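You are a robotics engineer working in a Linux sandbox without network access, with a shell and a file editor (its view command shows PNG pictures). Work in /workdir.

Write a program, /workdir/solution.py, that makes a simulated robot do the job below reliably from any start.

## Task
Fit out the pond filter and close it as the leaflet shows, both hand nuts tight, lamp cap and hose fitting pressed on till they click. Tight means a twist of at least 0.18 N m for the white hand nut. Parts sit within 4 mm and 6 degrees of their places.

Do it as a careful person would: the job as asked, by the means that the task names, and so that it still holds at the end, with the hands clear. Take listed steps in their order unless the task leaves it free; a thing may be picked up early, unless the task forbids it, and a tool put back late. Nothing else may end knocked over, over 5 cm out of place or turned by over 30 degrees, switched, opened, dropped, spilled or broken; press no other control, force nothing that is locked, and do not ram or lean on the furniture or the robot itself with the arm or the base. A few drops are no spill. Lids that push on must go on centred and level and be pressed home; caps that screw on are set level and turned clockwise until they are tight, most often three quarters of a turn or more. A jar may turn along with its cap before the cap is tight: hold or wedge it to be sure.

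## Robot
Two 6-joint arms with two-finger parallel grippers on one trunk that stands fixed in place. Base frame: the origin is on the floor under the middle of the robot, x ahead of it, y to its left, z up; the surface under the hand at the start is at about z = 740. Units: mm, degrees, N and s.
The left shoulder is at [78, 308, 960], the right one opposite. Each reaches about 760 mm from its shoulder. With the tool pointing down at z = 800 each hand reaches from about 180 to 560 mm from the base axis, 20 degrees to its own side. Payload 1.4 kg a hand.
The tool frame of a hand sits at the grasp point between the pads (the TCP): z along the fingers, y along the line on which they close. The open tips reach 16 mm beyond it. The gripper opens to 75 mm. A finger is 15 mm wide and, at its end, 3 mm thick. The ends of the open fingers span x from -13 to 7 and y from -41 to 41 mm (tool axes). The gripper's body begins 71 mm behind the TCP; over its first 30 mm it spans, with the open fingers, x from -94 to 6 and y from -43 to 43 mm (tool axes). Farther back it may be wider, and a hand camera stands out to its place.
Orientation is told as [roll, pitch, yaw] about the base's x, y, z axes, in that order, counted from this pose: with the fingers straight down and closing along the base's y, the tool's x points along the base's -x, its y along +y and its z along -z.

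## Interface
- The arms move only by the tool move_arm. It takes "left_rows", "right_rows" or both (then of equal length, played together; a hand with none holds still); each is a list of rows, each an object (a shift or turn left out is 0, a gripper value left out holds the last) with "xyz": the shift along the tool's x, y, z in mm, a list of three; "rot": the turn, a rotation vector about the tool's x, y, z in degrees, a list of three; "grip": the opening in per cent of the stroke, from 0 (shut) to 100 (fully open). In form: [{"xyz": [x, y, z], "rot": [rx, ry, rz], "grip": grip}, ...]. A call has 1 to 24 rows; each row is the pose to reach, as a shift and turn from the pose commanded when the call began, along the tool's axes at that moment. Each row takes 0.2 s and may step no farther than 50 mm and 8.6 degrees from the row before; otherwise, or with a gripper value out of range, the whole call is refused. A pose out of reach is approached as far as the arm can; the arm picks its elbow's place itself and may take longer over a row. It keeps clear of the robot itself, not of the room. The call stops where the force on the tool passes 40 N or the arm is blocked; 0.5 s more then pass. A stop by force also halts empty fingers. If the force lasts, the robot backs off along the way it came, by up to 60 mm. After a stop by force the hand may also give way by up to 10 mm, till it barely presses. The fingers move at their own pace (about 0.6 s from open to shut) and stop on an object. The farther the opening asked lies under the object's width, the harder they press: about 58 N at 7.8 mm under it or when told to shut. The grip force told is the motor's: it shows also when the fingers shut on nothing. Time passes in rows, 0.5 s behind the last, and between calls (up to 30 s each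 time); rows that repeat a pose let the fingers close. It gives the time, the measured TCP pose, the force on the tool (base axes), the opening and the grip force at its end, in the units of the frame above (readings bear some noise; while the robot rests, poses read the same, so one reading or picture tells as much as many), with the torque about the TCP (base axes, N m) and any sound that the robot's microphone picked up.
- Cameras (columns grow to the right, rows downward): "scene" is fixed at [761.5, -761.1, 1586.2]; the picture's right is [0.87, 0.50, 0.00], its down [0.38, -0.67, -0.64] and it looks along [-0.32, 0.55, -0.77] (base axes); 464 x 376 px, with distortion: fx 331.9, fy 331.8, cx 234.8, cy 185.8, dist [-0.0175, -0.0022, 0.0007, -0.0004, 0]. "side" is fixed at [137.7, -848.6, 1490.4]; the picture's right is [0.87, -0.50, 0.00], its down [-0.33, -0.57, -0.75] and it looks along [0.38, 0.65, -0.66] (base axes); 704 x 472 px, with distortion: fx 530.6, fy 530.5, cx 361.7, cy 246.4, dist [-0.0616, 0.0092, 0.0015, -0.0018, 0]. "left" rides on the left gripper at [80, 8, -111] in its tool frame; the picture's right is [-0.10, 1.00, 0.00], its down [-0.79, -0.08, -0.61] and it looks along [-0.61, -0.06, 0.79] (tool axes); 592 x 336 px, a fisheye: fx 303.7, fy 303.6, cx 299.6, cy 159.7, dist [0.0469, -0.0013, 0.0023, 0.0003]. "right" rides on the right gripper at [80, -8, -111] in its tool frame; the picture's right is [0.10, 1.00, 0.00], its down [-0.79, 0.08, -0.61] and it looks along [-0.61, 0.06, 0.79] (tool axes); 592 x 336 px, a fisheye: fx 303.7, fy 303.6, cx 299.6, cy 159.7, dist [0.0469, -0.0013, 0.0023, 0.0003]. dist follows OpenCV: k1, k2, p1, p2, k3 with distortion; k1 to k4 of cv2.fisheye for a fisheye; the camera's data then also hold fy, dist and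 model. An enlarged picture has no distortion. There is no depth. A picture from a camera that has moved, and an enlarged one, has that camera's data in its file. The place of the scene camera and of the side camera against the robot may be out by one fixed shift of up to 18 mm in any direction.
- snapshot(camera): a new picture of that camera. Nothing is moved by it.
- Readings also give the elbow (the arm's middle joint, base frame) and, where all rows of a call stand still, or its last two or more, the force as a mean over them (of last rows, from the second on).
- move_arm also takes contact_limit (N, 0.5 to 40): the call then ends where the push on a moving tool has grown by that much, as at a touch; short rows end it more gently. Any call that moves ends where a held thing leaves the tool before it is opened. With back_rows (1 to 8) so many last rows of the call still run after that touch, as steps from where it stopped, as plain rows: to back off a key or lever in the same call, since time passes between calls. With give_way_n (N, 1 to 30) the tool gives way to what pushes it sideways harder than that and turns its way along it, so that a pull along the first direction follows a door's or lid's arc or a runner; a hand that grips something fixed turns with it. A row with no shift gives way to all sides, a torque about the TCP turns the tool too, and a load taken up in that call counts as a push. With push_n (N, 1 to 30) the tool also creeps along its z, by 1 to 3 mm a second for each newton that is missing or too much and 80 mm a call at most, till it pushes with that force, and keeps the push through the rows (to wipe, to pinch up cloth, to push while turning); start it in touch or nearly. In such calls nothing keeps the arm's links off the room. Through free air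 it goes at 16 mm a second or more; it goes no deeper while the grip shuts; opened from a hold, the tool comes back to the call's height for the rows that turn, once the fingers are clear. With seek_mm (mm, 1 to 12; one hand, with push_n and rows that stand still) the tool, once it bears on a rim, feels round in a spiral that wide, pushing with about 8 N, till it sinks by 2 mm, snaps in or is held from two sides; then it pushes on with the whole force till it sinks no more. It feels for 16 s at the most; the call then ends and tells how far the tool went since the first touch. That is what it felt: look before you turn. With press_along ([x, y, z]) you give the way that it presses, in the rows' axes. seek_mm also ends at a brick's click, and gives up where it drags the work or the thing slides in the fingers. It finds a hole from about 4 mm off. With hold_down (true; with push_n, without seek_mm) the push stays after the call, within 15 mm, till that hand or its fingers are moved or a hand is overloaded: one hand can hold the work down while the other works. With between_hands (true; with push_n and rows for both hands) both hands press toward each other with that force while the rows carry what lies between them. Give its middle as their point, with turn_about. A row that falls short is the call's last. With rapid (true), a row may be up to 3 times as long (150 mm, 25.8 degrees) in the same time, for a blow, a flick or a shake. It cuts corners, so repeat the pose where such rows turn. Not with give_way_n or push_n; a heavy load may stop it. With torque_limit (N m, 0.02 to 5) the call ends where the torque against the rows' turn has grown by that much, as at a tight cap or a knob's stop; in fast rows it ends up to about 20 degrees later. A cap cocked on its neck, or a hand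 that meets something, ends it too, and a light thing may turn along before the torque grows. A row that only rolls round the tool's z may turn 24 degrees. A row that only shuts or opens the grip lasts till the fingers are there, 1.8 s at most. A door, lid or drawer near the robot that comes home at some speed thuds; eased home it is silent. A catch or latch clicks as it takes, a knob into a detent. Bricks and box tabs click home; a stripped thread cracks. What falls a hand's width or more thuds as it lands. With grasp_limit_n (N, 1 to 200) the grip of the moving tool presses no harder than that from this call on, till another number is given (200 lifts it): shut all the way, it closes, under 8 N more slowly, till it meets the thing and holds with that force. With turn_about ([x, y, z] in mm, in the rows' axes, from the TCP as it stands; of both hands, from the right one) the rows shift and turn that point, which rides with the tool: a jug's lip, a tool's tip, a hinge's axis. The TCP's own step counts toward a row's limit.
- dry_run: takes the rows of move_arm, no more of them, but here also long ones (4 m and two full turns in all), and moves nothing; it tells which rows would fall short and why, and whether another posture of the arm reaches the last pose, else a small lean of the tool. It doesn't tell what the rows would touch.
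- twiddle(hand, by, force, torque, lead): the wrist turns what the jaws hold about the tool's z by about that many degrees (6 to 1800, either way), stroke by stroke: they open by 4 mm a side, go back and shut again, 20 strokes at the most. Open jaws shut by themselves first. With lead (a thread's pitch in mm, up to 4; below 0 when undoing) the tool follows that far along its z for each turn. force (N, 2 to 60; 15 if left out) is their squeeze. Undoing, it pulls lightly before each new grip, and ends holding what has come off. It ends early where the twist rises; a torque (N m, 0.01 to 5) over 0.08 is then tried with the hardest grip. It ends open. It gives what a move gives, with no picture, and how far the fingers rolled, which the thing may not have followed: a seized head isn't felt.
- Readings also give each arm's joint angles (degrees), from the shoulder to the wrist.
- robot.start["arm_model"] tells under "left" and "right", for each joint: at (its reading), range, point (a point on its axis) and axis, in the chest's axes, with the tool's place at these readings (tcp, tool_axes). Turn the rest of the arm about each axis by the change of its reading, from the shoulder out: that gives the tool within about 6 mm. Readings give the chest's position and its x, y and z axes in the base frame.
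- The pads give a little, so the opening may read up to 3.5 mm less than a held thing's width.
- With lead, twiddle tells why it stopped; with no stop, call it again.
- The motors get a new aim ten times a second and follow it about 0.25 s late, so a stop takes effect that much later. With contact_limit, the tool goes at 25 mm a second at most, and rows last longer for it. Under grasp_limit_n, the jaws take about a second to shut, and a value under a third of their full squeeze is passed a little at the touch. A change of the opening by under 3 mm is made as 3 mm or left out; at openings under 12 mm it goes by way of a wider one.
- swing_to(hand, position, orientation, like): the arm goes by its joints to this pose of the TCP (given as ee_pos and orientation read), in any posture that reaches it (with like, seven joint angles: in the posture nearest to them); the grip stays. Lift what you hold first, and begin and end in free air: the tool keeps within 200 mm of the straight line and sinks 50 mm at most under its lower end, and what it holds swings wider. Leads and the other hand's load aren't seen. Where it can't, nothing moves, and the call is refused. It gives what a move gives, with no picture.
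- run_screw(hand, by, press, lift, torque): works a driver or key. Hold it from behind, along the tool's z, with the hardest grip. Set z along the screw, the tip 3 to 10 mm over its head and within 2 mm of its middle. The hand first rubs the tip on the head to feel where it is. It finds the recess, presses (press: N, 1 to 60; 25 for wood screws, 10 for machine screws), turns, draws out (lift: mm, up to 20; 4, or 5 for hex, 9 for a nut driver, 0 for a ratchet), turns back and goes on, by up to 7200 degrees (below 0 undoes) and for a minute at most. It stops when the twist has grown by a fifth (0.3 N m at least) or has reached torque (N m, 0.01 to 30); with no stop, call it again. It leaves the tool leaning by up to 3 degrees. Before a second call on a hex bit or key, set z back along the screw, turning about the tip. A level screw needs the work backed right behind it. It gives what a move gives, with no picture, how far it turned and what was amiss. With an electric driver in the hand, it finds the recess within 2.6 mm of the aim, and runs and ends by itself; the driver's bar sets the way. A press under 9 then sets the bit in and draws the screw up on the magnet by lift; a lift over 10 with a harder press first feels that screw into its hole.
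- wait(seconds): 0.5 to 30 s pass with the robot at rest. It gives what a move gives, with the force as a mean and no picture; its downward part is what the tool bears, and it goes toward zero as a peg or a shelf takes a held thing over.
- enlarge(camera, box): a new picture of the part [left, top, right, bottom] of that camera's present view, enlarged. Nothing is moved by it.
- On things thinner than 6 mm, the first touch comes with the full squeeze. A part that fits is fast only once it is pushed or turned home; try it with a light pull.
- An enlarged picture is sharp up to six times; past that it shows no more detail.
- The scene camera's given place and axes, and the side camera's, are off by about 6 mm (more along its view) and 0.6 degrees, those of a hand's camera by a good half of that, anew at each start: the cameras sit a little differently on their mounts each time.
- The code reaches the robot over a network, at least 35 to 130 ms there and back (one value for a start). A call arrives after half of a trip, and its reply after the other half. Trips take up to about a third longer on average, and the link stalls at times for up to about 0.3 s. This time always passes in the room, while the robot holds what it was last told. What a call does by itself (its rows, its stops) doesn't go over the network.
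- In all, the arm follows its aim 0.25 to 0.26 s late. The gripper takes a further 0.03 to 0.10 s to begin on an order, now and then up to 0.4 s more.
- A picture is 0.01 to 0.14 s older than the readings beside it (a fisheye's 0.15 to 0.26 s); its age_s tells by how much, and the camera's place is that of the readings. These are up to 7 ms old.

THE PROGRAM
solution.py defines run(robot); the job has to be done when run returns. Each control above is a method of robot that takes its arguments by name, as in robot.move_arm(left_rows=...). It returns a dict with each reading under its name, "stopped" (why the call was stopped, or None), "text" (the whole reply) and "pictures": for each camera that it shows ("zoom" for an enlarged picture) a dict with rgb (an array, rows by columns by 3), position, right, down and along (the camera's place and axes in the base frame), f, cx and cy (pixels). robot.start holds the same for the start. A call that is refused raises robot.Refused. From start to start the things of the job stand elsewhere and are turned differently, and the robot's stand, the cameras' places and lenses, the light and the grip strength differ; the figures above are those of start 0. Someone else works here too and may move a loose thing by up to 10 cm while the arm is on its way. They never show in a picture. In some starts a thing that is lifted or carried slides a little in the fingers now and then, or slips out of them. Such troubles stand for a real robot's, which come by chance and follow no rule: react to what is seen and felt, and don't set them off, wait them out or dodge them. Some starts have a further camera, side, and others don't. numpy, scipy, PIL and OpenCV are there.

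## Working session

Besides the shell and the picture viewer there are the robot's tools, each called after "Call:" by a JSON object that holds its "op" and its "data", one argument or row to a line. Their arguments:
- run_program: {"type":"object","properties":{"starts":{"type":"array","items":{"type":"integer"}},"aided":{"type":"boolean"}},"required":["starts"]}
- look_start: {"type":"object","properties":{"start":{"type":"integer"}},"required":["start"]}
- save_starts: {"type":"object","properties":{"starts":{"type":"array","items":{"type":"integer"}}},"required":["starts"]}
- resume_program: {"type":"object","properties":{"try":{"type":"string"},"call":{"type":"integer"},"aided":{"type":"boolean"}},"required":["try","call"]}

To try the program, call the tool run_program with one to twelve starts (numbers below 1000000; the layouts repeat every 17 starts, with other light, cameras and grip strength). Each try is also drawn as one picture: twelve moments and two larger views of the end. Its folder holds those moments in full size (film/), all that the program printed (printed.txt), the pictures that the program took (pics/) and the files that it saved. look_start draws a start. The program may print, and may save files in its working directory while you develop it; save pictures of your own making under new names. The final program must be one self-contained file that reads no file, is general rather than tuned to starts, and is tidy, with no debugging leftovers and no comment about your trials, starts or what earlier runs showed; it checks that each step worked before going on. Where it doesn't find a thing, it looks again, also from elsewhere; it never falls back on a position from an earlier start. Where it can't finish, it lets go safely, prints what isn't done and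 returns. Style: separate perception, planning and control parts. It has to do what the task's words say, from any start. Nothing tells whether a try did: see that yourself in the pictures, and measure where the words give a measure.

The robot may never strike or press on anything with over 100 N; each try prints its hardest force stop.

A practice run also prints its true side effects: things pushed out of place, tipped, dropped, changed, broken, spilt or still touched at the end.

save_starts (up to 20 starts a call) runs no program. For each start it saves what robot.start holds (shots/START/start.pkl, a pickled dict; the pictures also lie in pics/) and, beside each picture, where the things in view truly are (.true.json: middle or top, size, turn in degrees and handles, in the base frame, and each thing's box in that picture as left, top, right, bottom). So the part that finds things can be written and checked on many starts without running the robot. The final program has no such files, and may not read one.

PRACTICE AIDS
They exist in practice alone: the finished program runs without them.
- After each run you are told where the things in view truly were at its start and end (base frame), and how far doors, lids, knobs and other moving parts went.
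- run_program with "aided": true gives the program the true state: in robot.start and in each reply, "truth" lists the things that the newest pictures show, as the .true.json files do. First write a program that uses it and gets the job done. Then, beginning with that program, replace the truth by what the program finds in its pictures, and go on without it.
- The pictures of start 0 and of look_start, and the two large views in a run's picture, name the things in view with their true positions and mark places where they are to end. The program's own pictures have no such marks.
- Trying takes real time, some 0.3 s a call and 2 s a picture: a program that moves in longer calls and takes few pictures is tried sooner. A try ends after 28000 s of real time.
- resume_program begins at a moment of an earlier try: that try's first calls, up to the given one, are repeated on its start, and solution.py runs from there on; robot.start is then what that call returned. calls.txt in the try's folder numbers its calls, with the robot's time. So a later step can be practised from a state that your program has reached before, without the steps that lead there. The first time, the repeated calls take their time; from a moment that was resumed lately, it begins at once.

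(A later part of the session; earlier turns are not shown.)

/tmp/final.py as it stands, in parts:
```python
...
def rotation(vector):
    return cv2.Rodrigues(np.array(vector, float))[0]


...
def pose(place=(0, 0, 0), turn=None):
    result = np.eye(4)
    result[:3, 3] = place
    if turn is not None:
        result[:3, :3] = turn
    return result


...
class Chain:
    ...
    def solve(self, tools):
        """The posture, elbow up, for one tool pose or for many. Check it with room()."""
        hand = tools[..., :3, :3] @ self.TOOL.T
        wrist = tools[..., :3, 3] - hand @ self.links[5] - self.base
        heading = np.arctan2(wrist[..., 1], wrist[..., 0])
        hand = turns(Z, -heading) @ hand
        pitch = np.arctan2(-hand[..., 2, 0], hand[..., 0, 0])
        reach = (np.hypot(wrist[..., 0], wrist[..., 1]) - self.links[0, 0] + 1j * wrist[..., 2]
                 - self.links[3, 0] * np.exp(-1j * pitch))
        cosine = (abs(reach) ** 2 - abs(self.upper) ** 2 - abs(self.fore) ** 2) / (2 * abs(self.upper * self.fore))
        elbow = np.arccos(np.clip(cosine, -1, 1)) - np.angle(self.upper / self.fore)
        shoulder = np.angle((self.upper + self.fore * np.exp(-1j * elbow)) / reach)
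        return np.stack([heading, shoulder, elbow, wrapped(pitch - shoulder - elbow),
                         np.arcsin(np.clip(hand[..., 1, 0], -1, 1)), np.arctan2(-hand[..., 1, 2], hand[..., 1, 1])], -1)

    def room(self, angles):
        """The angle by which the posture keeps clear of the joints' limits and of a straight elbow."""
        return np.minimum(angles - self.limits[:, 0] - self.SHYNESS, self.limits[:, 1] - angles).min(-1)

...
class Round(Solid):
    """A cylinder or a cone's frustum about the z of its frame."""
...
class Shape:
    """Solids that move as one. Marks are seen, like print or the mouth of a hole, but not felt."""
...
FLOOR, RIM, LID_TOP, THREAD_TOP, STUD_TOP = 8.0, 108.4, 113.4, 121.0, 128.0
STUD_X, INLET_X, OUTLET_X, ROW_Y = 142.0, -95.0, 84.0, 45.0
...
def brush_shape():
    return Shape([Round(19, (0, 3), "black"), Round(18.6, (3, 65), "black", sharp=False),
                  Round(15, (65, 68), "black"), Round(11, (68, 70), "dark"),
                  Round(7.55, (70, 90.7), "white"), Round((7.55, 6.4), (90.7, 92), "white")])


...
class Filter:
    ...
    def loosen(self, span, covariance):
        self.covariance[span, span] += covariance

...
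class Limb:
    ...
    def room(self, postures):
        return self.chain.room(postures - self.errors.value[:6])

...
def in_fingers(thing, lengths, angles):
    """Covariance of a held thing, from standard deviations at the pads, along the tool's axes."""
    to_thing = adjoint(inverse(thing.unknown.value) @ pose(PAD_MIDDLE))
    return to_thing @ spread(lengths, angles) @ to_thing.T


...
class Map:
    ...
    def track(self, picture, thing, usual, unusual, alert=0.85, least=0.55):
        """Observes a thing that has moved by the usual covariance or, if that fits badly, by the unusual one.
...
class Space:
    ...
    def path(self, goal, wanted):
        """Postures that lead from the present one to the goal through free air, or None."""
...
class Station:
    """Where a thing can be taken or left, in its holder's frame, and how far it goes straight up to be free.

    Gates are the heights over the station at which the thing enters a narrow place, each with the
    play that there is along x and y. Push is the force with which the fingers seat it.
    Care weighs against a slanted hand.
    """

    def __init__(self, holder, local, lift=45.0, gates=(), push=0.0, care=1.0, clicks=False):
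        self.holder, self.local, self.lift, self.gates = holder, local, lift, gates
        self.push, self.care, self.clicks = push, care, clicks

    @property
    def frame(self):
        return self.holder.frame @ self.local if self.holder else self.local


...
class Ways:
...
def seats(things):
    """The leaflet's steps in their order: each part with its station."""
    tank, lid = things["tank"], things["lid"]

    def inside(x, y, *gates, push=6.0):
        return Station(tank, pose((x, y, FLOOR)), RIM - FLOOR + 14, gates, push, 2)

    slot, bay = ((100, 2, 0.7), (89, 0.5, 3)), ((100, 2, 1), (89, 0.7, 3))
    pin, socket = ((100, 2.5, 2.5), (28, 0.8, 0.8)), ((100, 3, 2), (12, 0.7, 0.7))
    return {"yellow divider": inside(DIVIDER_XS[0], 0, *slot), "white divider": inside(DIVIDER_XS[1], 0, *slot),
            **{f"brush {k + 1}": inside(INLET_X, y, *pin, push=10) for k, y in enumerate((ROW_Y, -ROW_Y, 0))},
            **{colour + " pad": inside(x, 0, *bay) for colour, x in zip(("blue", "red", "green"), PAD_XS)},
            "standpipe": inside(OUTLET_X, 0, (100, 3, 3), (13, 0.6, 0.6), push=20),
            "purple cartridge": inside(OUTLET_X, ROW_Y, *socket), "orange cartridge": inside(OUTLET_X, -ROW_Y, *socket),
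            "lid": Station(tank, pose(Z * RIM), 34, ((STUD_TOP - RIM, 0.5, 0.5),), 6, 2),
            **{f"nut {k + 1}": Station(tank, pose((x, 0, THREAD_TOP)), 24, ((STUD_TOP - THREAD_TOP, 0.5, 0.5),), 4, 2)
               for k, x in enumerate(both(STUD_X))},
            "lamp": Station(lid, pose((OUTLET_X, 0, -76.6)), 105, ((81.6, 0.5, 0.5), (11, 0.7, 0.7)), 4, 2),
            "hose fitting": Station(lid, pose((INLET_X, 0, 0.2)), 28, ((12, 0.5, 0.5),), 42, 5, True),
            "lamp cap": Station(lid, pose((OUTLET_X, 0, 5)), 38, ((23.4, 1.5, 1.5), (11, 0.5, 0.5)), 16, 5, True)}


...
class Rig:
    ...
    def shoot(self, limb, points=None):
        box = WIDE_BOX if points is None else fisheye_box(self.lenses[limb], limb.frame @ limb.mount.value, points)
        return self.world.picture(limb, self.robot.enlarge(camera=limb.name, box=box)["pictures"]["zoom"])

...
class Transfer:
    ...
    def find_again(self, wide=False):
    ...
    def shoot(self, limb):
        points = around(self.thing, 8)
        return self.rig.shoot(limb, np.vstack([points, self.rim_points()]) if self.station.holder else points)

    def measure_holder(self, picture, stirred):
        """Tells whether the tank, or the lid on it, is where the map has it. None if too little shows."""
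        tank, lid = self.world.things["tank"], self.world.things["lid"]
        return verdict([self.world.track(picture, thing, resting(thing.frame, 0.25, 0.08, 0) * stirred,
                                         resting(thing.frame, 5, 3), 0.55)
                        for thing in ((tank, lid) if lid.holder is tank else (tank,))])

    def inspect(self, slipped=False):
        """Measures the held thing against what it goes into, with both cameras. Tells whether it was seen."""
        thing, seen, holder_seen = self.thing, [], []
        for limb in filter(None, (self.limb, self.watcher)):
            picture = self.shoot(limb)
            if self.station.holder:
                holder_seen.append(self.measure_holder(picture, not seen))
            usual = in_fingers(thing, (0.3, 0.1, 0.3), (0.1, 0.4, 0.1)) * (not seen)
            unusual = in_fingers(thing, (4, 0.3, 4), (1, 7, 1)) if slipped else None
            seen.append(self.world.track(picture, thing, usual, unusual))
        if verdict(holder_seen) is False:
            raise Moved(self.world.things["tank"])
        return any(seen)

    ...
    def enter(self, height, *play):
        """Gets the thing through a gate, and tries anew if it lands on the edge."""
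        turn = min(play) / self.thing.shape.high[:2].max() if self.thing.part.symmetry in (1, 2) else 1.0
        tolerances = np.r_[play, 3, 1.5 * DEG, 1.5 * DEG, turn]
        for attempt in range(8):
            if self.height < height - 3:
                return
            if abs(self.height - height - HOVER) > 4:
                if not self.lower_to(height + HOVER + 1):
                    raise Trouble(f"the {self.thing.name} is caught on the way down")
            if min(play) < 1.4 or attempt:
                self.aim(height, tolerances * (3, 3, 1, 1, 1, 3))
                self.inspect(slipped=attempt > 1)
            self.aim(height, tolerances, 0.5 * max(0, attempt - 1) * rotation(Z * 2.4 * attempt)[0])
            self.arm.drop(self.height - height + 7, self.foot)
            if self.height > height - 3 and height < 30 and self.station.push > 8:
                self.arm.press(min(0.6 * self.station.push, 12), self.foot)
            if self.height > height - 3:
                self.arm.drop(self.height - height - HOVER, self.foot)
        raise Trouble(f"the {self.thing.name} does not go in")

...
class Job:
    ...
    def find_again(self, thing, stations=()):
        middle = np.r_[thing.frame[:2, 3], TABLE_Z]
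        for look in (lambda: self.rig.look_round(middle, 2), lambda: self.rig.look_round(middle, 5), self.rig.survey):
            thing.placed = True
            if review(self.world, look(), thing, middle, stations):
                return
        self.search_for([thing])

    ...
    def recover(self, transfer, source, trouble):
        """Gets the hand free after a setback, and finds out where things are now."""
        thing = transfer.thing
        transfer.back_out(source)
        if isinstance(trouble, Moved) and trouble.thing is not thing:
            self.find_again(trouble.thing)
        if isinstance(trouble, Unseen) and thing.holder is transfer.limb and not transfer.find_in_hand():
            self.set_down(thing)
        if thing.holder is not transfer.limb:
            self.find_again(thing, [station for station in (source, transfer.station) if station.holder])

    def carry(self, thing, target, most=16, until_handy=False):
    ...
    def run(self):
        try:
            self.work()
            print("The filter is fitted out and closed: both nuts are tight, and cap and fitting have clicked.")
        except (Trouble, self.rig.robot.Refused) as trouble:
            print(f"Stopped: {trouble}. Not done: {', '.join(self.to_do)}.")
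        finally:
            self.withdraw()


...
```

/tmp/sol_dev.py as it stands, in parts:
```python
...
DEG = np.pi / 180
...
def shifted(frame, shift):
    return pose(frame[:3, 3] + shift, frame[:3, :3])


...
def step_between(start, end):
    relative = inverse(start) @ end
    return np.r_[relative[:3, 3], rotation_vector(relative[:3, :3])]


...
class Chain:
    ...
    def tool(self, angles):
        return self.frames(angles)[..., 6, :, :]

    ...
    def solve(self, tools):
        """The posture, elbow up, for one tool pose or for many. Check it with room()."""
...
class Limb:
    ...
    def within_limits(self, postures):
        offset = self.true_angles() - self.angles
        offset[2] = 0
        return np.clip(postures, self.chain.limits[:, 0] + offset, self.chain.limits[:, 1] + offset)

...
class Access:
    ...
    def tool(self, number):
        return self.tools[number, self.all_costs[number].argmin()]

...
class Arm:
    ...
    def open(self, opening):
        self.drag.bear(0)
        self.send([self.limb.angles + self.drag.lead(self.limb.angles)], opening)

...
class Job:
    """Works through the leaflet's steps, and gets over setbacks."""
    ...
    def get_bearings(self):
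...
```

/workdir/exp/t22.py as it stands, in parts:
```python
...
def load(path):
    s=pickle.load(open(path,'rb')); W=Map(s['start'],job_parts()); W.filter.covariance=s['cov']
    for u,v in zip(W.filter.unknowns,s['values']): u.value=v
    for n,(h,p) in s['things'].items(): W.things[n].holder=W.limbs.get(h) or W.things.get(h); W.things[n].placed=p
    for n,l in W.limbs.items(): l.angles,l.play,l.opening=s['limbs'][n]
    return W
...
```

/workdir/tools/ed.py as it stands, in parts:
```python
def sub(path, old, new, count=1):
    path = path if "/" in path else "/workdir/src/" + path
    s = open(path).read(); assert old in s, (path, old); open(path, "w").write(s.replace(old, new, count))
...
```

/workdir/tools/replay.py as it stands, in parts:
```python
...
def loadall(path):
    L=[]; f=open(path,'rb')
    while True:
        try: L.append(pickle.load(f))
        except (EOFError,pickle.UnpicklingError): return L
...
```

```bash
cd /workdir; python3 - <<'EOF'
import sys; sys.path[:0]=['tools']
from ed import *
sub('a_kinematics.py','''        elbow = np.arccos(np.clip(cosine, -1, 1)) - np.angle(self.upper / self.fore)
''','''        elbow = np.maximum(np.arccos(np.clip(cosine, -1, 1)), self.LEAST_BEND) - np.angle(self.upper / self.fore)
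''')
sub('a_kinematics.py','"""The posture, elbow up, for one tool pose or for many. Check it with room()."""','"""The posture, elbow up, that comes nearest to one tool pose or to each of many. Check it with room()."""')
sub('c_things.py','''    return Shape([Round(19, (0, 3), "black"), Round(18.6, (3, 65), "black", sharp=False),
                  Round(15, (65, 68), "black"), Round(11, (68, 70), "dark"),
                  Round(7.55, (70, 90.7), "white"), Round((7.55, 6.4), (90.7, 92), "white")])''','''    return Shape([Round(18.7, (0, 1.5), "black"), Round(18.6, (1.5, 64.5), "black", sharp=False),
                  Round(14, (64.5, 69), "black"), Round(11, (69, 69.8), "dark"),
                  Round(7.55, (69.8, 91.7), "white"), Round((7.55, 5.4), (91.7, 92), "white")])''')
sub('k_handling.py','''        thing, seen, holder_seen = self.thing, [], []
        for limb in filter(None, (self.limb, self.watcher)):
            picture = self.shoot(limb)
            if self.station.holder:
                holder_seen.append(self.measure_holder(picture, not seen))
            usual = in_fingers(thing, (0.3, 0.1, 0.3), (0.1, 0.4, 0.1)) * (not seen)
            unusual = in_fingers(thing, (4, 0.3, 4), (1, 7, 1)) if slipped else None
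            seen.append(self.world.track(picture, thing, usual, unusual))
''','''        thing, pictures, seen, holder_seen = self.thing, [], [], []
        for limb in filter(None, (self.limb, self.watcher)):
            pictures.append(self.shoot(limb))
            if self.station.holder:
                holder_seen.append(self.measure_holder(pictures[-1], not seen))
            usual = in_fingers(thing, (0.3, 0.1, 0.3), (0.1, 0.4, 0.1)) * (not seen)
            unusual = in_fingers(thing, (4, 0.3, 4), (1, 7, 1)) if slipped else None
            seen.append(self.world.track(pictures[-1], thing, usual, unusual))
        if slipped and self.watcher and seen[-1]:
            self.world.track(pictures[0], thing, np.zeros((6, 6)), None)
''')
sub('k_handling.py','0.5 * max(0, attempt - 1) * rotation(Z * 2.4 * attempt)[0])','self.station.stray * max(0, attempt - 1) * rotation(Z * 2.4 * attempt)[0])')
sub('h_plan.py','''    Care weighs against a slanted hand.
    """

    def __init__(self, holder, local, lift=45.0, gates=(), push=0.0, care=1.0, clicks=False):
        self.holder, self.local, self.lift, self.gates = holder, local, lift, gates
        self.push, self.care, self.clicks = push, care, clicks
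''','''    Care weighs against a slanted hand. Stray is how much farther aside each new attempt at a gate aims.
    """

    def __init__(self, holder, local, lift=45.0, gates=(), push=0.0, care=1.0, clicks=False, stray=0.5):
        self.holder, self.local, self.lift, self.gates = holder, local, lift, gates
        self.push, self.care, self.clicks, self.stray = push, care, clicks, stray
''')
sub('h_tasks.py','''    def inside(x, y, *gates, push=6.0):
        return Station(tank, pose((x, y, FLOOR)), RIM - FLOOR + 14, gates, push, 2)
''','''    def inside(x, y, *gates, push=6.0, stray=0.5):
        return Station(tank, pose((x, y, FLOOR)), RIM - FLOOR + 14, gates, push, 2, stray=stray)
''')
sub('h_tasks.py','''            **{f"brush {k + 1}": inside(INLET_X, y, *pin, push=10) for k, y in enumerate((ROW_Y, -ROW_Y, 0))},''','''            **{f"brush {k + 1}": inside(INLET_X, y, *pin, push=10, stray=0.8)
               for k, y in enumerate((ROW_Y, -ROW_Y, 0))},''')
sub('l_job.py','''        if thing.holder is not transfer.limb:
            self.find_again(thing, [station for station in (source, transfer.station) if station.holder])
''','''        if thing.holder is transfer.limb:
            self.world.filter.loosen(thing.unknown.span, in_fingers(thing, (2, 0.5, 2), (1.5, 3, 1.5)))
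        else:
            self.find_again(thing, [station for station in (source, transfer.station) if station.holder])
''')
sub('l_job.py','except (Trouble, self.rig.robot.Refused) as trouble:','except Exception as trouble:')
EOF
grep -n "room(" src/*.py; python3 tools/final.py; grep -n "brush 2" runs/039_start45/log.txt | head -60 | cut -c1-200
```

```text
src/a_kinematics.py:70:        """The posture, elbow up, that comes nearest to one tool pose or to each of many. Check it with room()."""
src/a_kinematics.py:84:    def room(self, angles):
src/e_filter.py:125:    def room(self, postures):
src/e_filter.py:126:        return self.chain.room(postures - self.errors.value[:6])
src/h_plan.py:99:        return postures[self.limb.room(postures) > JOINT_ROOM]
src/h_plan.py:120:    return postures[(limb.chain.room(postures) > 9 * DEG) & (abs(postures[:, 0]) < 75 * DEG)]
src/h_plan.py:205:    room = limb.room(postures)
src/h_plan.py:304:    def room(points):
src/h_plan.py:309:    rooms = np.minimum(room(places + 10 * Z), room(places + 100 * Z))
src/h_plan.py:320:                    if room(apply(frame, shape.cloud)).min() > 18:
src/h_plan.py:412:        good = limb.room(postures) > np.where(swings > 31 * DEG, 3 * JOINT_ROOM, JOINT_ROOM)[:, None]
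unused numpy
unused local edges {'eye'}
write-only attrs set()
undefined set()
2758 lines
14:  24    44   merits brush 2 [0.82]
177: 161   296 == BEGIN brush 2 cpu 42
180: 164   303    track l brush 2 sup 0.65 mer 0.65 n 216  [ 0.6  0.1 -1.8] [ 0.1  0.1 -0. ]
181: 166   306    track l brush 2 sup 0.66 mer 0.66 n 215  [-0.1  0.4 -1.1] [ 0.1 -0.1  0. ]
184: 169   310    track l brush 2 sup 0.66 mer 0.66 n 209  [ 1.   1.3 -1.2] [-0.2 -0.   0.1]
189: 175   322    track l brush 2 sup 0.70 mer 0.70 n 174  [-1.5  0.1  1.4] [ 0.1  1.2 -0. ]
190: 175   322   inspect brush 2 [ 1.9  3.1 50.5] [0.1 0.3 0.4] sd [2.2 1.7 1.9] [0.2 0.4 0.8] grip [-0.  -0.  -0.8 -0.1  1.4  0. ]
195: 185   338    track l brush 2 sup 0.65 mer 0.65 n 215  [ 0.1  0.9 -2.2] [0.6 0.8 0.1]
196: 185   338   left brush 2 [ 4.3  1.8 -0.4] [ 0.2  0.6 -0. ] sd [1.4 1.7 0.7] [0.2 0.3 2.3] grip 
199: 188   343    track l brush 2 sup 0.78 mer 0.78 n 276  [-1.7  0.5  0.5] [ 0.1 -0.6 -0. ]
200: 190   345    track l brush 2 sup 0.77 mer 0.77 n 276  [-0.4 -0.6  0.6] [-0.  -0.1 -0. ]
203: 193   350    track l brush 2 sup 0.74 mer 0.74 n 282  [-0.7 -0.4  0.2] [-0.  -0.1 -0. ]
208: 199   363    track l brush 2 sup 0.78 mer 0.78 n 204  [ 0.9 -0.4  1.5] [-0.4 -1.  -0. ]
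210: 200   363    track r brush 2 sup 0.91 mer 0.91 n 114 WIDE [-1.5  3.4 -2.5] [ 1.9  1.9 -0. ]
211: 200   363   inspect brush 2 [ -1.6   1.5 114.7] [-0.4  1.   0. ] sd [0.3 0.4 0.3] [0.3 0.2 1.2] grip [-0.8  0.1  1.5 -1.6  0.7 -0. ]
217: 207   376    track l brush 2 sup 0.82 mer 0.82 n 127  [-1.4 -0.2  1. ] [0.1 0.9 0. ]
219: 208   376    track r brush 2 sup 0.77 mer 0.77 n 90  [ 0.4 -0.1 -0.1] [-0.1  0.1 -0. ]
220: 208   376   inspect brush 2 [ 0.6  0.7 36.1] [-0.7  0.  -0.1] sd [0.3 0.3 0.2] [0.2 0.2 1.2] grip [-1.  -0.2  0.6 -1.7  1.6 -0. ]
230: 216   389    track l brush 2 sup 0.82 mer 0.82 n 134  [-1.   0.1  0.1] [ 0.1  0.7 -0. ]
232: 217   389    track r brush 2 sup 0.78 mer 0.78 n 89  [ 0.  -0.2  0.1] [ 0.  -0.3  0. ]
233: 217   389   inspect brush 2 [ 1.8  5.5 35.6] [ 0.7 -0.8 -3.8] sd [0.3 0.3 0.2] [0.1 0.2 1.2] grip [-0.9 -0.2  0.4 -1.8  2.1 -0. ]
242: 224   400    track l brush 2 sup 0.80 mer 0.80 n 139  [-0.6 -0.3  0.3] [-0.1  0.4 -0. ]
244: 225   400    track r brush 2 sup 0.77 mer 0.77 n 87  [0.7 0.2 0. ] [ 0.  -0.1 -0. ]
245: 225   400   inspect brush 2 [ 0.5  2.6 34.1] [-0.6 -1.3 -9.8] sd [0.3 0.2 0.2] [0.1 0.2 1.2] grip [-1.  -0.2  0.2 -1.7  2.4 -0. ]
255: 233   413    track l brush 2 sup 0.77 mer 0.77 n 136  [-0.4 -0.1 -0.1] [-0.   0.4 -0. ]
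257: 234   413    track r brush 2 sup 0.72 mer 0.72 n 89  [-0.3 -0.1  0.1] [-0.  0.  0.]
258: 234   413   inspect brush 2 [ 0.   3.5 34.7] [ -0.8  -0.2 -10.5] sd [0.3 0.2 0.2] [0.1 0.2 1.2] grip [-1.  -0.3  0.2 -1.6  2.7 -0. ]
266: 240   422    track l brush 2 sup 0.79 mer 0.79 n 133  [-0.1 -0.1  0. ] [-0.1  0.1 -0. ]
268: 241   422    track r brush 2 sup 0.78 mer 0.78 n 88  [-0.1 -0.   0.1] [-0.   0.1 -0. ]
269: 241   422   inspect brush 2 [ 1.8  4.2 35.2] [ 0.1 -0.6 -8.7] sd [0.3 0.2 0.2] [0.1 0.2 1.3] grip [-1.1 -0.3  0.2 -1.5  2.9 -0. ]
278: 248   433    track l brush 2 sup 0.78 mer 0.78 n 133  [ 0.2 -0.1 -0. ] [-0.  -0.1  0. ]
280: 249   433    track r brush 2 sup 0.77 mer 0.77 n 90  [0.4 0.1 0.1] [ 0.  -0.1 -0. ]
281: 249   433   inspect brush 2 [ 1.4  5.7 34.9] [  0.4   0.1 -13.4] sd [0.3 0.2 0.2] [0.1 0.2 1.3] grip [-1.1 -0.3  0.1 -1.5  2.7 -0. ]
289: 255   443    track l brush 2 sup 0.78 mer 0.78 n 137  [-0.1 -0.1 -0.1] [-0.1  0.1 -0. ]
291: 256   443    track r brush 2 sup 0.81 mer 0.81 n 91  [ 0.5  0.1 -0.5] [-0. -0. -0.]
292: 256   443   inspect brush 2 [ 0.7  6.2 35.4] [ -0.1   0.2 -14.6] sd [0.3 0.2 0.2] [0.1 0.2 1.3] grip [-1.4 -0.3  0.4 -1.5  2.8 -0. ]
300: 262   452    track l brush 2 sup 0.80 mer 0.80 n 129  [-0.6 -0.1  0.1] [-0.1  0.3 -0. ]
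302: 263   452    track r brush 2 sup 0.83 mer 0.83 n 95  [ 0.2 -0.1 -0.9] [ 0.   0.3 -0. ]
303: 263   452   inspect brush 2 [ 3.4  2.1 34.1] [-0.2 -0.2 -9.9] sd [0.3 0.2 0.2] [0.1 0.2 1.3] grip [-1.6 -0.3  0.7 -1.4  3.4 -0. ]
307: 265   458   trouble the brush 2 does not go in
311: 269   465    track l brush 2 sup 0.73 mer 0.73 n 207  [-0.1  0.2  0.1] [0.1 0.  0. ]
313: 270   465    track r brush 2 sup 0.84 mer 0.84 n 117  [ 0.2  0.  -0.3] [-0.1 -0.  -0. ]
314: 270   465   inspect brush 2 [ -0.2  -0.3 113.9] [-0.1 -0.1  0.2] sd [0.2 0.2 0.2] [0.1 0.1 1.3] grip [ 0.   0.  -0.1 -0.   0.   0. ]
320: 277   478    track l brush 2 sup 0.83 mer 0.83 n 118  [-0.1 -0.1  0.2] [-0. -0.  0.]
322: 278   478    track r brush 2 sup 0.74 mer 0.74 n 88  [0.  0.2 0.7] [ 0.  -0.1  0. ]
323: 278   478   inspect brush 2 [ 0.8  2.7 34.9] [ 0.6 -0.1  0.3] sd [0.3 0.3 0.2] [0.1 0.2 1.3] grip [ 0.3  0.  -0.5 -0.  -0.2 -0. ]
331: 284   487    track l brush 2 sup 0.81 mer 0.81 n 120  [-0.4 -0.   0.1] [-0.   0.2 -0. ]
333: 285   487    track r brush 2 sup 0.74 mer 0.74 n 88  [0.2 0.1 0.3] [ 0.  -0.1 -0. ]
334: 285   487   inspect brush 2 [ 1.4  2.8 34.2] [0.3 0.2 3.8] sd [0.4 0.3 0.2] [0.1 0.2 1.3] grip [ 0.4  0.1 -0.6  0.  -0.1 -0. ]
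341: 290   494    track l brush 2 sup 0.82 mer 0.82 n 121  [-0.1 -0.1  0.1] [-0.  0. -0.]
343: 291   494    track r brush 2 sup 0.72 mer 0.72 n 87  [0.2 0.  0.2] [ 0.  -0.4  0. ]
344: 291   494   inspect brush 2 [ 1.7  3.4 35.3] [0.4 0.3 3.8] sd [0.3 0.3 0.2] [0.2 0.2 1.3] grip [ 0.7  0.1 -0.9  0.  -0.4 -0. ]
352: 297   504    track l brush 2 sup 0.82 mer 0.82 n 120  [-0.1 -0.1 -0.1] [-0.1  0.2 -0. ]
354: 298   504    track r brush 2 sup 0.79 mer 0.79 n 87  [-0.1 -0.1 -0.1] [ 0.  -0.1  0. ]
355: 298   504   inspect brush 2 [ 0.6  2.7 34.2] [-0.3  0.5  2.6] sd [0.3 0.3 0.2] [0.2 0.2 1.3] grip [ 0.6  0.1 -0.8  0.1 -0.4 -0. ]
364: 305   515    track l brush 2 sup 0.79 mer 0.79 n 123  [-0.1 -0.3  0.2] [-0.1  0.  -0. ]
366: 306   515    track r brush 2 sup 0.74 mer 0.74 n 89  [ 0.1 -0.   0.1] [ 0.  -0.1  0. ]
367: 306   515   inspect brush 2 [ 2.5  5.  34.6] [-0.2 -0.4 -1.8] sd [0.3 0.3 0.2] [0.1 0.2 1.3] grip [ 0.7  0.  -1.   0.2 -0.4 -0. ]
377: 314   529    track l brush 2 sup 0.79 mer 0.79 n 131  [-0.3  0.1  0. ] [ 0.   0.2 -0. ]
379: 315   529    track r brush 2 sup 0.75 mer 0.75 n 91  [0.  0.1 0. ] [ 0.  0. -0.]
```

```bash
cd /workdir; cat tools/replay.py; cat tools/hooks.py; cat exp/t22.py; grep -l "chart(" exp/*.py
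```

```text
import sys; sys.path[:0]=['/workdir/tools']
import dev
from dev import *
def loadall(path):
    L=[]; f=open(path,'rb')
    while True:
        try: L.append(pickle.load(f))
        except (EOFError,pickle.UnpicklingError): return L
def events(run):
    """yields (call, method, args, kwargs, map); the caller runs them with execute()"""
    run='/workdir/runs/'+run; E=loadall(run+'/events.pkl'); s=E[0]; W=Map(s['start'],job_parts()); W.filter.covariance=s['cov']
    for u,v in zip(W.filter.unknowns,s['values']): u.value=v
    for n,(h,p) in s['things'].items(): W.things[n].holder=W.limbs.get(h) or W.things.get(h); W.things[n].placed=p
    for n,l in W.limbs.items(): l.angles,l.play,l.opening=s['limbs'][n]
    files=sorted(glob.glob(run+'/pics/*_zoom.png'),key=lambda f:int(f.split('/')[-1].split('_')[0])); n=sum(e[1]=='picture' for e in E[1:]); files=iter(files[len(files)-n:]); P={}
    def dec(x):
        if isinstance(x,tuple) and x and isinstance(x[0],str) and x[0][0]=='@':
            return W if x[0]=='@map' else {'@limb':W.limbs,'@thing':W.things,'@picture':P}[x[0]][x[1]]
        if isinstance(x,(tuple,list)): return type(x)(dec(v) for v in x)
        return x
    for call,m,a,k in E[1:]:
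        a=dec(a)
        if m=='picture':
            p=W.picture(a[1],dict(a[2],rgb=cv2.imread(next(files))[:,:,::-1].copy())); p.number=call; P[call]=p
            for old in sorted(P)[:-14]: del P[old]
            yield call,m,(p,),{},W
        elif m in('read','move_to','shake'): getattr(a[0],m)(*a[1:],**k)
        else: yield call,m,a[1:],{x:dec(y) for x,y in k.items()},W
def views(run,want,least=0.0):
    """replays a run and collects the views of things whose name holds `want`"""
    out=[]; last={}
    def note(kind,*a):
        if kind=='track': last['fit']=a[2]
    dev.note=note
    for call,m,a,k,W in events(run):
        if m=='picture': continue
        last.clear(); getattr(W,m)(*a,**k)
        if m=='track' and want in a[1].name and 'fit' in last and last['fit'].support>least:
            p=copy.copy(a[0]); others=W.bodies(a[0],a[1]); p.camera=Unknown(p.frame.copy(),None)
            out.append(dict(pic=p,frame=a[1].frame.copy(),others=others,name=a[1].name,call=call,run=run,support=last['fit'].support))
    return out
if __name__=='__main__':
    def note(kind,*a):
        if kind=='track':
            p,thing,f,merit,which=a; s=step_between(thing.frame,f.frame)
            print(p.number,p.limb.name[0],thing.name,'sup %.2f mer %.2f n %d'%(f.support,merit,f.count),'WIDE'*which,s[:3].round(1),(s[3:]/DEG).round(1))
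    dev.note=note
    for call,m,a,k,W in events(sys.argv[1]):
        if m!='picture': getattr(W,m)(*a,**k)


# ---- development only
import pickle, time, sys, os, json, traceback
np.set_printoptions(precision=1, suppress=True, linewidth=200)
DEV = dict(calls=0, time=0.0, out=None, job=None, pic=0)
class Recorder:
    def __init__(self, robot):
        self._robot = robot; self.start = robot.start; self.Refused = robot.Refused
        self.file = open('replies.pkl', 'wb'); pickle.dump(('start', {}, robot.start), self.file)
    def __getattr__(self, name):
        def call(**k):
            r = getattr(self._robot, name)(**k); DEV['calls'] += 1; DEV['time'] = r.get('time_s', DEV['time'])
            slim = dict(r); slim['pictures'] = {n: {a: b for a, b in p.items() if a != 'rgb'} for n, p in r['pictures'].items() if n == 'zoom'}
            pickle.dump((name, k, slim), self.file); self.file.flush()
            extra = [l for l in r['text'].split('\n') if name != 'enlarge' and not l.startswith(('left', 'right', 'time_s', 'chest'))]
            if r['stopped'] or extra: say('  reply', r['stopped'], extra)
            return r
        return call
def say(*a):
    if DEV['out'] is None: DEV['out'] = open('log.txt', 'w')
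    print('%4d %5.0f' % (DEV['calls'], DEV['time']), *[round(float(x), 2) if isinstance(x, (float, np.floating)) else x for x in a], file=DEV['out'], flush=True)
def dump(job):
    W = job.world; nm = lambda h: None if h is None else h.name
    return dict(cov=W.filter.covariance.copy(), values=[u.value.copy() for u in W.filter.unknowns], done=[n for n in job.seats if n not in job.to_do], calls=DEV['calls'],
        things={n: (nm(t.holder), t.placed) for n, t in W.things.items()}, start=DEV['start'],
        limbs={n: (l.angles, l.play, l.opening) for n, l in W.limbs.items()},
        arms={l.name: ((a.drag.values.copy(), a.drag.covariance.copy()), a.command, a.command_is_exact) for l, a in job.rig.arms.items()})
def restore(job, s):
    W = job.world; W.filter.covariance = s['cov']; job.to_do = [n for n in job.seats if n not in s['done']]; job.get_bearings = lambda: None
    for u, v in zip(W.filter.unknowns, s['values']): u.value = v
    for n, (h, p) in s['things'].items(): W.things[n].holder = W.limbs.get(h) or W.things.get(h); W.things[n].placed = p
    for n, l in W.limbs.items():
        l.angles, l.play, l.opening = s['limbs'][n]; a = job.rig.arms[l]; (a.drag.values, a.drag.covariance), a.command, a.command_is_exact = s['arms'][n]
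def encode(x):
    if isinstance(x, Limb): return ('@limb', x.name)
    if isinstance(x, Thing): return ('@thing', x.name)
    if isinstance(x, Shape): return None
    if isinstance(x, Map): return ('@map',)
    if isinstance(x, Picture): return ('@picture', x.number)
    if isinstance(x, dict): return {k: encode(v) for k, v in x.items() if k not in ('rgb', 'pictures', 'text')}
    if isinstance(x, (tuple, list)): return type(x)(encode(v) for v in x)
    return x
def recorded(cls, method):
    original = getattr(cls, method)
    def wrapper(*a, **k):
        if DEV.get('events') and not DEV.get('depth'):
            pickle.dump((DEV['calls'], method, encode(a), encode(k)), DEV['events']); DEV['events'].flush()
        DEV['depth'] = DEV.get('depth', 0) + 1
        try: result = original(*a, **k)
        finally: DEV['depth'] -= 1
        if method == 'picture':
            result.number = DEV['calls']; os.makedirs('ov', exist_ok=True); cv2.imwrite('ov/%04d.jpg' % result.number, np.clip(result.rgb[::-1, ::-1, ::-1], 0, 255).astype(np.uint8))
        return result
    setattr(cls, method, wrapper)
for _m in ('picture', 'track', 'observe', 'observe_fingers', 'clamp', 'hand_over', 'put'): recorded(Map, _m)
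for _m in ('read', 'move_to', 'shake'): recorded(Limb, _m)
def note(kind, *a):
    if kind == 'fit': a[0].outline = a[1]
    elif kind == 'trust': a[0].trust = a[1]
    elif kind == 'track':
        p, thing, f, f.merit, which = a
        if not hasattr(p, 'drawn'): p.drawn = np.clip(p.rgb[:, :, ::-1], 0, 255).astype(np.uint8).copy()
        if hasattr(f, 'outline'):
            for u, t in zip(f.outline.pixels(inverse(p.frame) @ f.frame), f.trust):
                cv2.circle(p.drawn, tuple(np.round(u * 8).astype(int)), 8, (0, 255, 0) if t > .5 else (0, 0, 255), -1, cv2.LINE_AA, 3)
        os.makedirs('ov', exist_ok=True); cv2.imwrite('ov/%04d.jpg' % p.number, p.drawn[::-1, ::-1], [cv2.IMWRITE_JPEG_QUALITY, 90])
        s = step_between(thing.frame, f.frame)
        say('   track', p.limb.name[0], thing.name, 'sup %.2f mer %.2f n %d' % (f.support, f.merit, f.count), 'WIDE' * which, s[:3], s[3:] / DEG)
    elif kind in ('inspect', 'left'):
        t = a[0]; e = t.thing.estimate()
        if t.station.holder: e = t.station.holder.estimate().inverse() @ e
        fr = inverse(t.station.local) @ e.frame @ inverse(t.twin); s = step_between(np.eye(4), fr); sd = np.sqrt(np.diag(t.world.filter.doubt(e)))
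        say('  ' + kind, t.thing.name, s[:3], s[3:] / DEG, 'sd', sd[:3], sd[3:] / DEG, 'grip', step_between(inverse(t.thing.unknown.value), t.grip) / np.r_[1, 1, 1, DEG, DEG, DEG] if kind == 'inspect' else '')
    elif kind == 'begin':
        job, name = a; say('== BEGIN', name, 'cpu %.0f' % time.process_time())
        pickle.dump(dump(job), open('state_%d.pkl' % DEV['calls'], 'wb'))
        if not DEV.get('events'): DEV['events'] = open('events.pkl', 'wb'); pickle.dump(dump(job), DEV['events'])
        if name == DEV.get('until'): raise SystemExit
    else: say(' ', kind, *a)
def run(robot):
    config = json.load(open('/workdir/dev.json')); DEV['until'] = config.get('until')
    state = pickle.load(open(config['state'][os.getcwd().split('start')[-1]], 'rb')) if 'arm_model' not in robot.start or robot.start['time_s'] > 0 else None
    first = robot.start; robot = Recorder(robot)
    if state: robot.start = state['start']; DEV['calls'] = state['calls']
    DEV['start'] = robot.start
    job = DEV['job'] = Job(robot)
    if state:
        restore(job, state)
        for l in job.world.limbs.values(): l.readings = list(first[l.name + '_joint angles']) if l.name + '_joint angles' in first else l.readings
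    try:
        if 'script' in config: globals().update(job=job, robot=robot); exec(open(config['script']).read(), globals())
        else: job.run()
    except SystemExit: pass
    except Exception: say(traceback.format_exc()); print(traceback.format_exc()[-300:])
    pickle.dump(dump(job), open('state_%d.pkl' % DEV['calls'], 'wb'))
    print('done', 17 - len(job.to_do), 'calls', DEV['calls'], 'cpu %.0f' % time.process_time())
import sys; sys.path[:0]=['/workdir/tools']
from replay import *
def load(path):
    s=pickle.load(open(path,'rb')); W=Map(s['start'],job_parts()); W.filter.covariance=s['cov']
    for u,v in zip(W.filter.unknowns,s['values']): u.value=v
    for n,(h,p) in s['things'].items(): W.things[n].holder=W.limbs.get(h) or W.things.get(h); W.things[n].placed=p
    for n,l in W.limbs.items(): l.angles,l.play,l.opening=s['limbs'][n]
    return W
if __name__=='__main__':
  for f in sys.argv[1:]:
    W=load('/workdir/runs/'+f); T=W.things['tank'].frame; print(f,T[:3,3],T[2,:2]/DEG)
    for n,t in W.things.items():
        if t.holder is W.things['tank']: print('  ',n,t.unknown.value[:3,3].round(1),end='')
    print()
exp/t11.py
exp/t19.py
```

```bash
cd /workdir; cat tools/dev.py | head -30; cat exp/t19.py; cat > exp/t71.py <<'EOF'
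import sys; sys.path[:0]=['/workdir/tools','/workdir/exp']
from t22 import *
import glob
# the rise at the reach limit, and the brush search with the new shape
W=load(sorted(glob.glob('/workdir/runs/039_start49/state_*.pkl'),key=lambda f:int(f.split('_')[-1][:-4]))[0])
l=W.limbs['right']; c=l.chain
for bend in (7,9,14,20):
    q=np.array([-10,50,0,0,0,0])*DEG; q[2]=bend*DEG-np.angle(c.upper/c.fore); q[3]=65*DEG-q[1]-q[2]
    t=c.tool(q); p=l.within_limits(c.solve(shifted(t,45*Z))); print(bend,t[:3,3].round(),(c.tool(p)-t)[:3,3].round(1),(step_between(t,c.tool(p))[3:]/DEG).round(1),(c.solve(t)-q).round(3))
EOF
python3 exp/t71.py
```

```text
import sys,glob,pickle,time,json
sys.path.insert(0,'/workdir/tools')
from mont import mont
import types
def source(): return ''.join(open(f).read() for f in sorted(glob.glob('/workdir/src/*.py')))
import linecache
_s=source(); open('/tmp/sol_dev.py','w').write(_s)
def note(*a): pass
exec(compile(_s,'/tmp/sol_dev.py','exec'),globals())
np.set_printoptions(precision=2,suppress=True,linewidth=170)
def draw(pic,fits=(),outlines=(),scale=1,raw=False):
    im=np.clip((pic.raw if raw else pic.rgb)[:,:,::-1],0,255).astype(np.uint8).copy()
    im=cv2.resize(im,None,fx=scale,fy=scale,interpolation=cv2.INTER_CUBIC)
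    for f in fits:
        if not hasattr(f,'outline'): continue
        for u,t in zip(f.outline.pixels(inverse(pic.frame)@f.frame),f.trust):
            cv2.circle(im,tuple(np.round(((u+.5)*scale-.5)*8).astype(int)),8,(0,255,0) if t>.5 else (0,0,255),-1,cv2.LINE_AA,3)
    for o in outlines:
        for u in o.pixels(o.view): cv2.circle(im,tuple(np.round(((u+.5)*scale-.5)*8).astype(int)),6,(255,255,0),-1,cv2.LINE_AA,3)
    return im
def shape_of(name):
    c=name.split()[0]
    for k,f in (('tank',tank_shape),('lid',lid_shape),('brush',brush_shape),('standpipe',standpipe_shape),('lamp',lamp_shape),('nut',nut_shape)):
        if k in name: return f()
    if 'divider' in name: return divider_shape(c,(6,42) if c=='yellow' else (44,80))
    for k,f in (('pad',pad_shape),('cartridge',cartridge_shape)):
        if k in name: return f(c)
def truth_bodies(T):
    return {t['name']+str(i):(shape_of(t['name']),upright([*t['centre'][:2],t['foot_top_z'][0]],t['yaw']*DEG)) for i,t in enumerate(T)}
def replay(path,shapes):
import sys; sys.path[:0]=['/workdir/exp']
from t18 import *
from t11 import errors
def test(run):
    t0=time.time(); W,P=survey(run); T=W.things; s=int(run.split('start')[1])%17
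    for n,p in IN_RACK.items(): W.put(T[n],pose(p),spread(.7,(.3,1.5,.3)) if 'div' in n else spread((.7,.7,.3),(.7,.7,0)),T['rack'])
    chart(W,P)
    print(run,'t %.0f'%(time.time()-t0),errors(W,s),'flip',T['tank'].flip,'missing',[n for n,t in T.items() if not t.known])
    print('   ',' '.join('%s %s'%(n[:3]+n[-2:],'/'.join('%d'%(100*m) for m in sorted(t.merits)[::-1][:2])) for n,t in T.items() if hasattr(t,'merits')), 'fit z %.1f'%T['hose fitting'].frame[2,2])
    return W,P
if __name__=='__main__':
    for run in sys.argv[1:]: W,P=test(run)
    mont([overlay_map(W,p) for p in P],5,0.5,labels=['']*10)
7 [ 548. -386. 1031.] [-7.4  1.3 30.9] [ 0.  -3.4  0. ] [ 0. -0.  0. -0. -0.  0.]
9 [ 553. -387. 1023.] [-10.4   1.8  30.8] [-0.  -2.5  0. ] [ 0. -0.  0. -0. -0.  0.]
14 [ 563. -389. 1004.] [-17.4   3.1  31.2] [ 0.  -0.2  0. ] [ 0. -0.  0. -0. -0.  0.]
20 [ 573. -390.  980.] [-14.    2.5  35.3] [-0. -0.  0.] [ 0. -0.  0. -0. -0.  0.]
```

```bash
cd /workdir; cat > exp/t72.py <<'EOF'
import sys; sys.path[:0]=['/workdir/tools','/workdir/exp']
from replay import *
class Fake:
    class Refused(Exception): pass
    def __init__(s,run):
        s.L=loadall('/workdir/runs/'+run+'/replies.pkl'); s.start=s.L[0][2]; s.k=0
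        s.files=iter(sorted(glob.glob('/workdir/runs/'+run+'/pics/*_zoom.png'),key=lambda f:int(f.split('/')[-1].split('_')[0])))
    def __getattr__(s,name):
        def call(**k):
            s.k+=1; n,_,r=s.L[s.k]; assert n==name,(n,name,s.k)
            if n=='enlarge': r['pictures']['zoom']['rgb']=cv2.imread(next(s.files))[:,:,::-1].copy()
            return r
        return call
for run in sys.argv[1:]:
    out=[]
    dev.note=lambda kind,*a: out.append(a) if kind=='merits' and 'brush' in a[0] else None
    job=Job(Fake(run))
    try: job.get_bearings()
    except AssertionError as e: print('diverged',e)
    print(run,out,[n for n,t in job.things.items() if not t.known])
    print('   old',[l.split('merits')[1].strip() for l in open('/workdir/runs/'+run+'/log.txt') if 'merits brush' in l][:3])
EOF
(python3 exp/t72.py 039_start45 039_start40 039_start53 & python3 exp/t72.py 039_start49 039_start52 039_start65; wait) 2>&1 | tail -20
```

```text
039_start45 [('brush 1', [0.82, 0.88]), ('brush 2', [0.82]), ('brush 3', [0.83])] []
   old ['brush 1 [0.81, 0.89]', 'brush 2 [0.82]', 'brush 3 [0.84, 0.07]']
039_start40 [('brush 1', [0.77, 0.82, 0.64]), ('brush 2', [0.77, 0.65]), ('brush 3', [0.65])] []
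   old ['brush 1 [0.75, 0.81, 0.67]', 'brush 2 [0.75, 0.66]', 'brush 3 [0.67]']
039_start53 [('brush 1', [0.77, 0.63]), ('brush 2', [0.63]), ('brush 3', [0.81])] []
   old ['brush 1 [0.77, 0.61]', 'brush 2 [0.62]', 'brush 3 [0.8]']
039_start49 [('brush 1', [0.84, 0.8, 0.81]), ('brush 2', [0.8, 0.81]), ('brush 3', [0.8])] []
   old ['brush 1 [0.86, 0.78, 0.84]', 'brush 2 [0.78, 0.84]', 'brush 3 [0.78]']
039_start52 [('brush 1', [0.8, 0.75, 0.81]), ('brush 2', [0.8, 0.74]), ('brush 3', [0.74])] []
   old ['brush 1 [0.83, 0.84, 0.76]', 'brush 2 [0.83, 0.76]', 'brush 3 [0.76]']
039_start65 [('brush 1', [0.81, 0.83, 0.72]), ('brush 2', [0.81, 0.73]), ('brush 3', [0.72])] []
   old ['brush 1 [0.82, 0.85, 0.76]', 'brush 2 [0.82, 0.75]', 'brush 3 [0.75]']
```

```bash
cd /workdir; cp -r src backups/src_c12a; python3 tools/final.py /workdir/solution.py; python3 -m py_compile solution.py; cp solution.py backups/final_c12a.py; grep -n "open(\|pickle\|note\b\|#" solution.py | grep -v "# ====" | cut -c1-170; df -h /workdir | tail -1; free -m
```

```text
unused numpy
unused local edges {'eye'}
write-only attrs set()
undefined set()
2758 lines
20:# Geometry
200:# Shapes
355:# The finger's profile in the tool's axes: z, thickness, and x of its slanted edge.
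407:# By the number of the joint that carries them: the arm's links as seen, and balls that fill them.
417:# The map may lie a little off the base frame, so the trunk may hide more than it should.
530:# Where the fingers may close on a part: along the y of a frame. With the part's width there, a cost,
531:# and how much nearer to their tips than the middle of the pads they take it.
598:# Perception: pictures and model fitting
601:# Colour of a face that looks up, beside wood of the colour given; the least and the most of that
602:# brightness that the material shows; how far its hue strays.
890:# Perception: the filter
1037:# Perception: the map
1212:# Perception: searching for things
1457:# Planning: free space and paths
1604:# Planning: grasps and transfers
1611:# How a hand comes at a thing: the share of the usual clearance that it keeps and the gap at each open finger.
1612:# In a cramped place it may pinch with its very tips, and be swivelled out of line with the thing.
1874:# Planning: the leaflet's steps
1912:# Control: one arm
2146:    def open(self, opening):
2155:# Control: both arms and their cameras
2158:# Place, heading and tilt of the left hand; the right hand takes their mirror images.
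2234:# Control: taking and placing
2308:            self.arm.open(self.opening)
2456:        self.arm.open(self.opening)
2465:        arm.open(15)
2471:        arm.open(self.opening)
2504:# Control: turning a nut
2534:        self.arm.open(self.opening)
2584:# Control: the job
2721:        self.rig.arms[limb].open(thing.width + 2 * GAP)
/dev/vda        252G   16G   66G  19% /
               total        used        free      shared  buff/cache   available
Mem:            3984         421        3352          13         492        3562
Swap:              0           0           0
```

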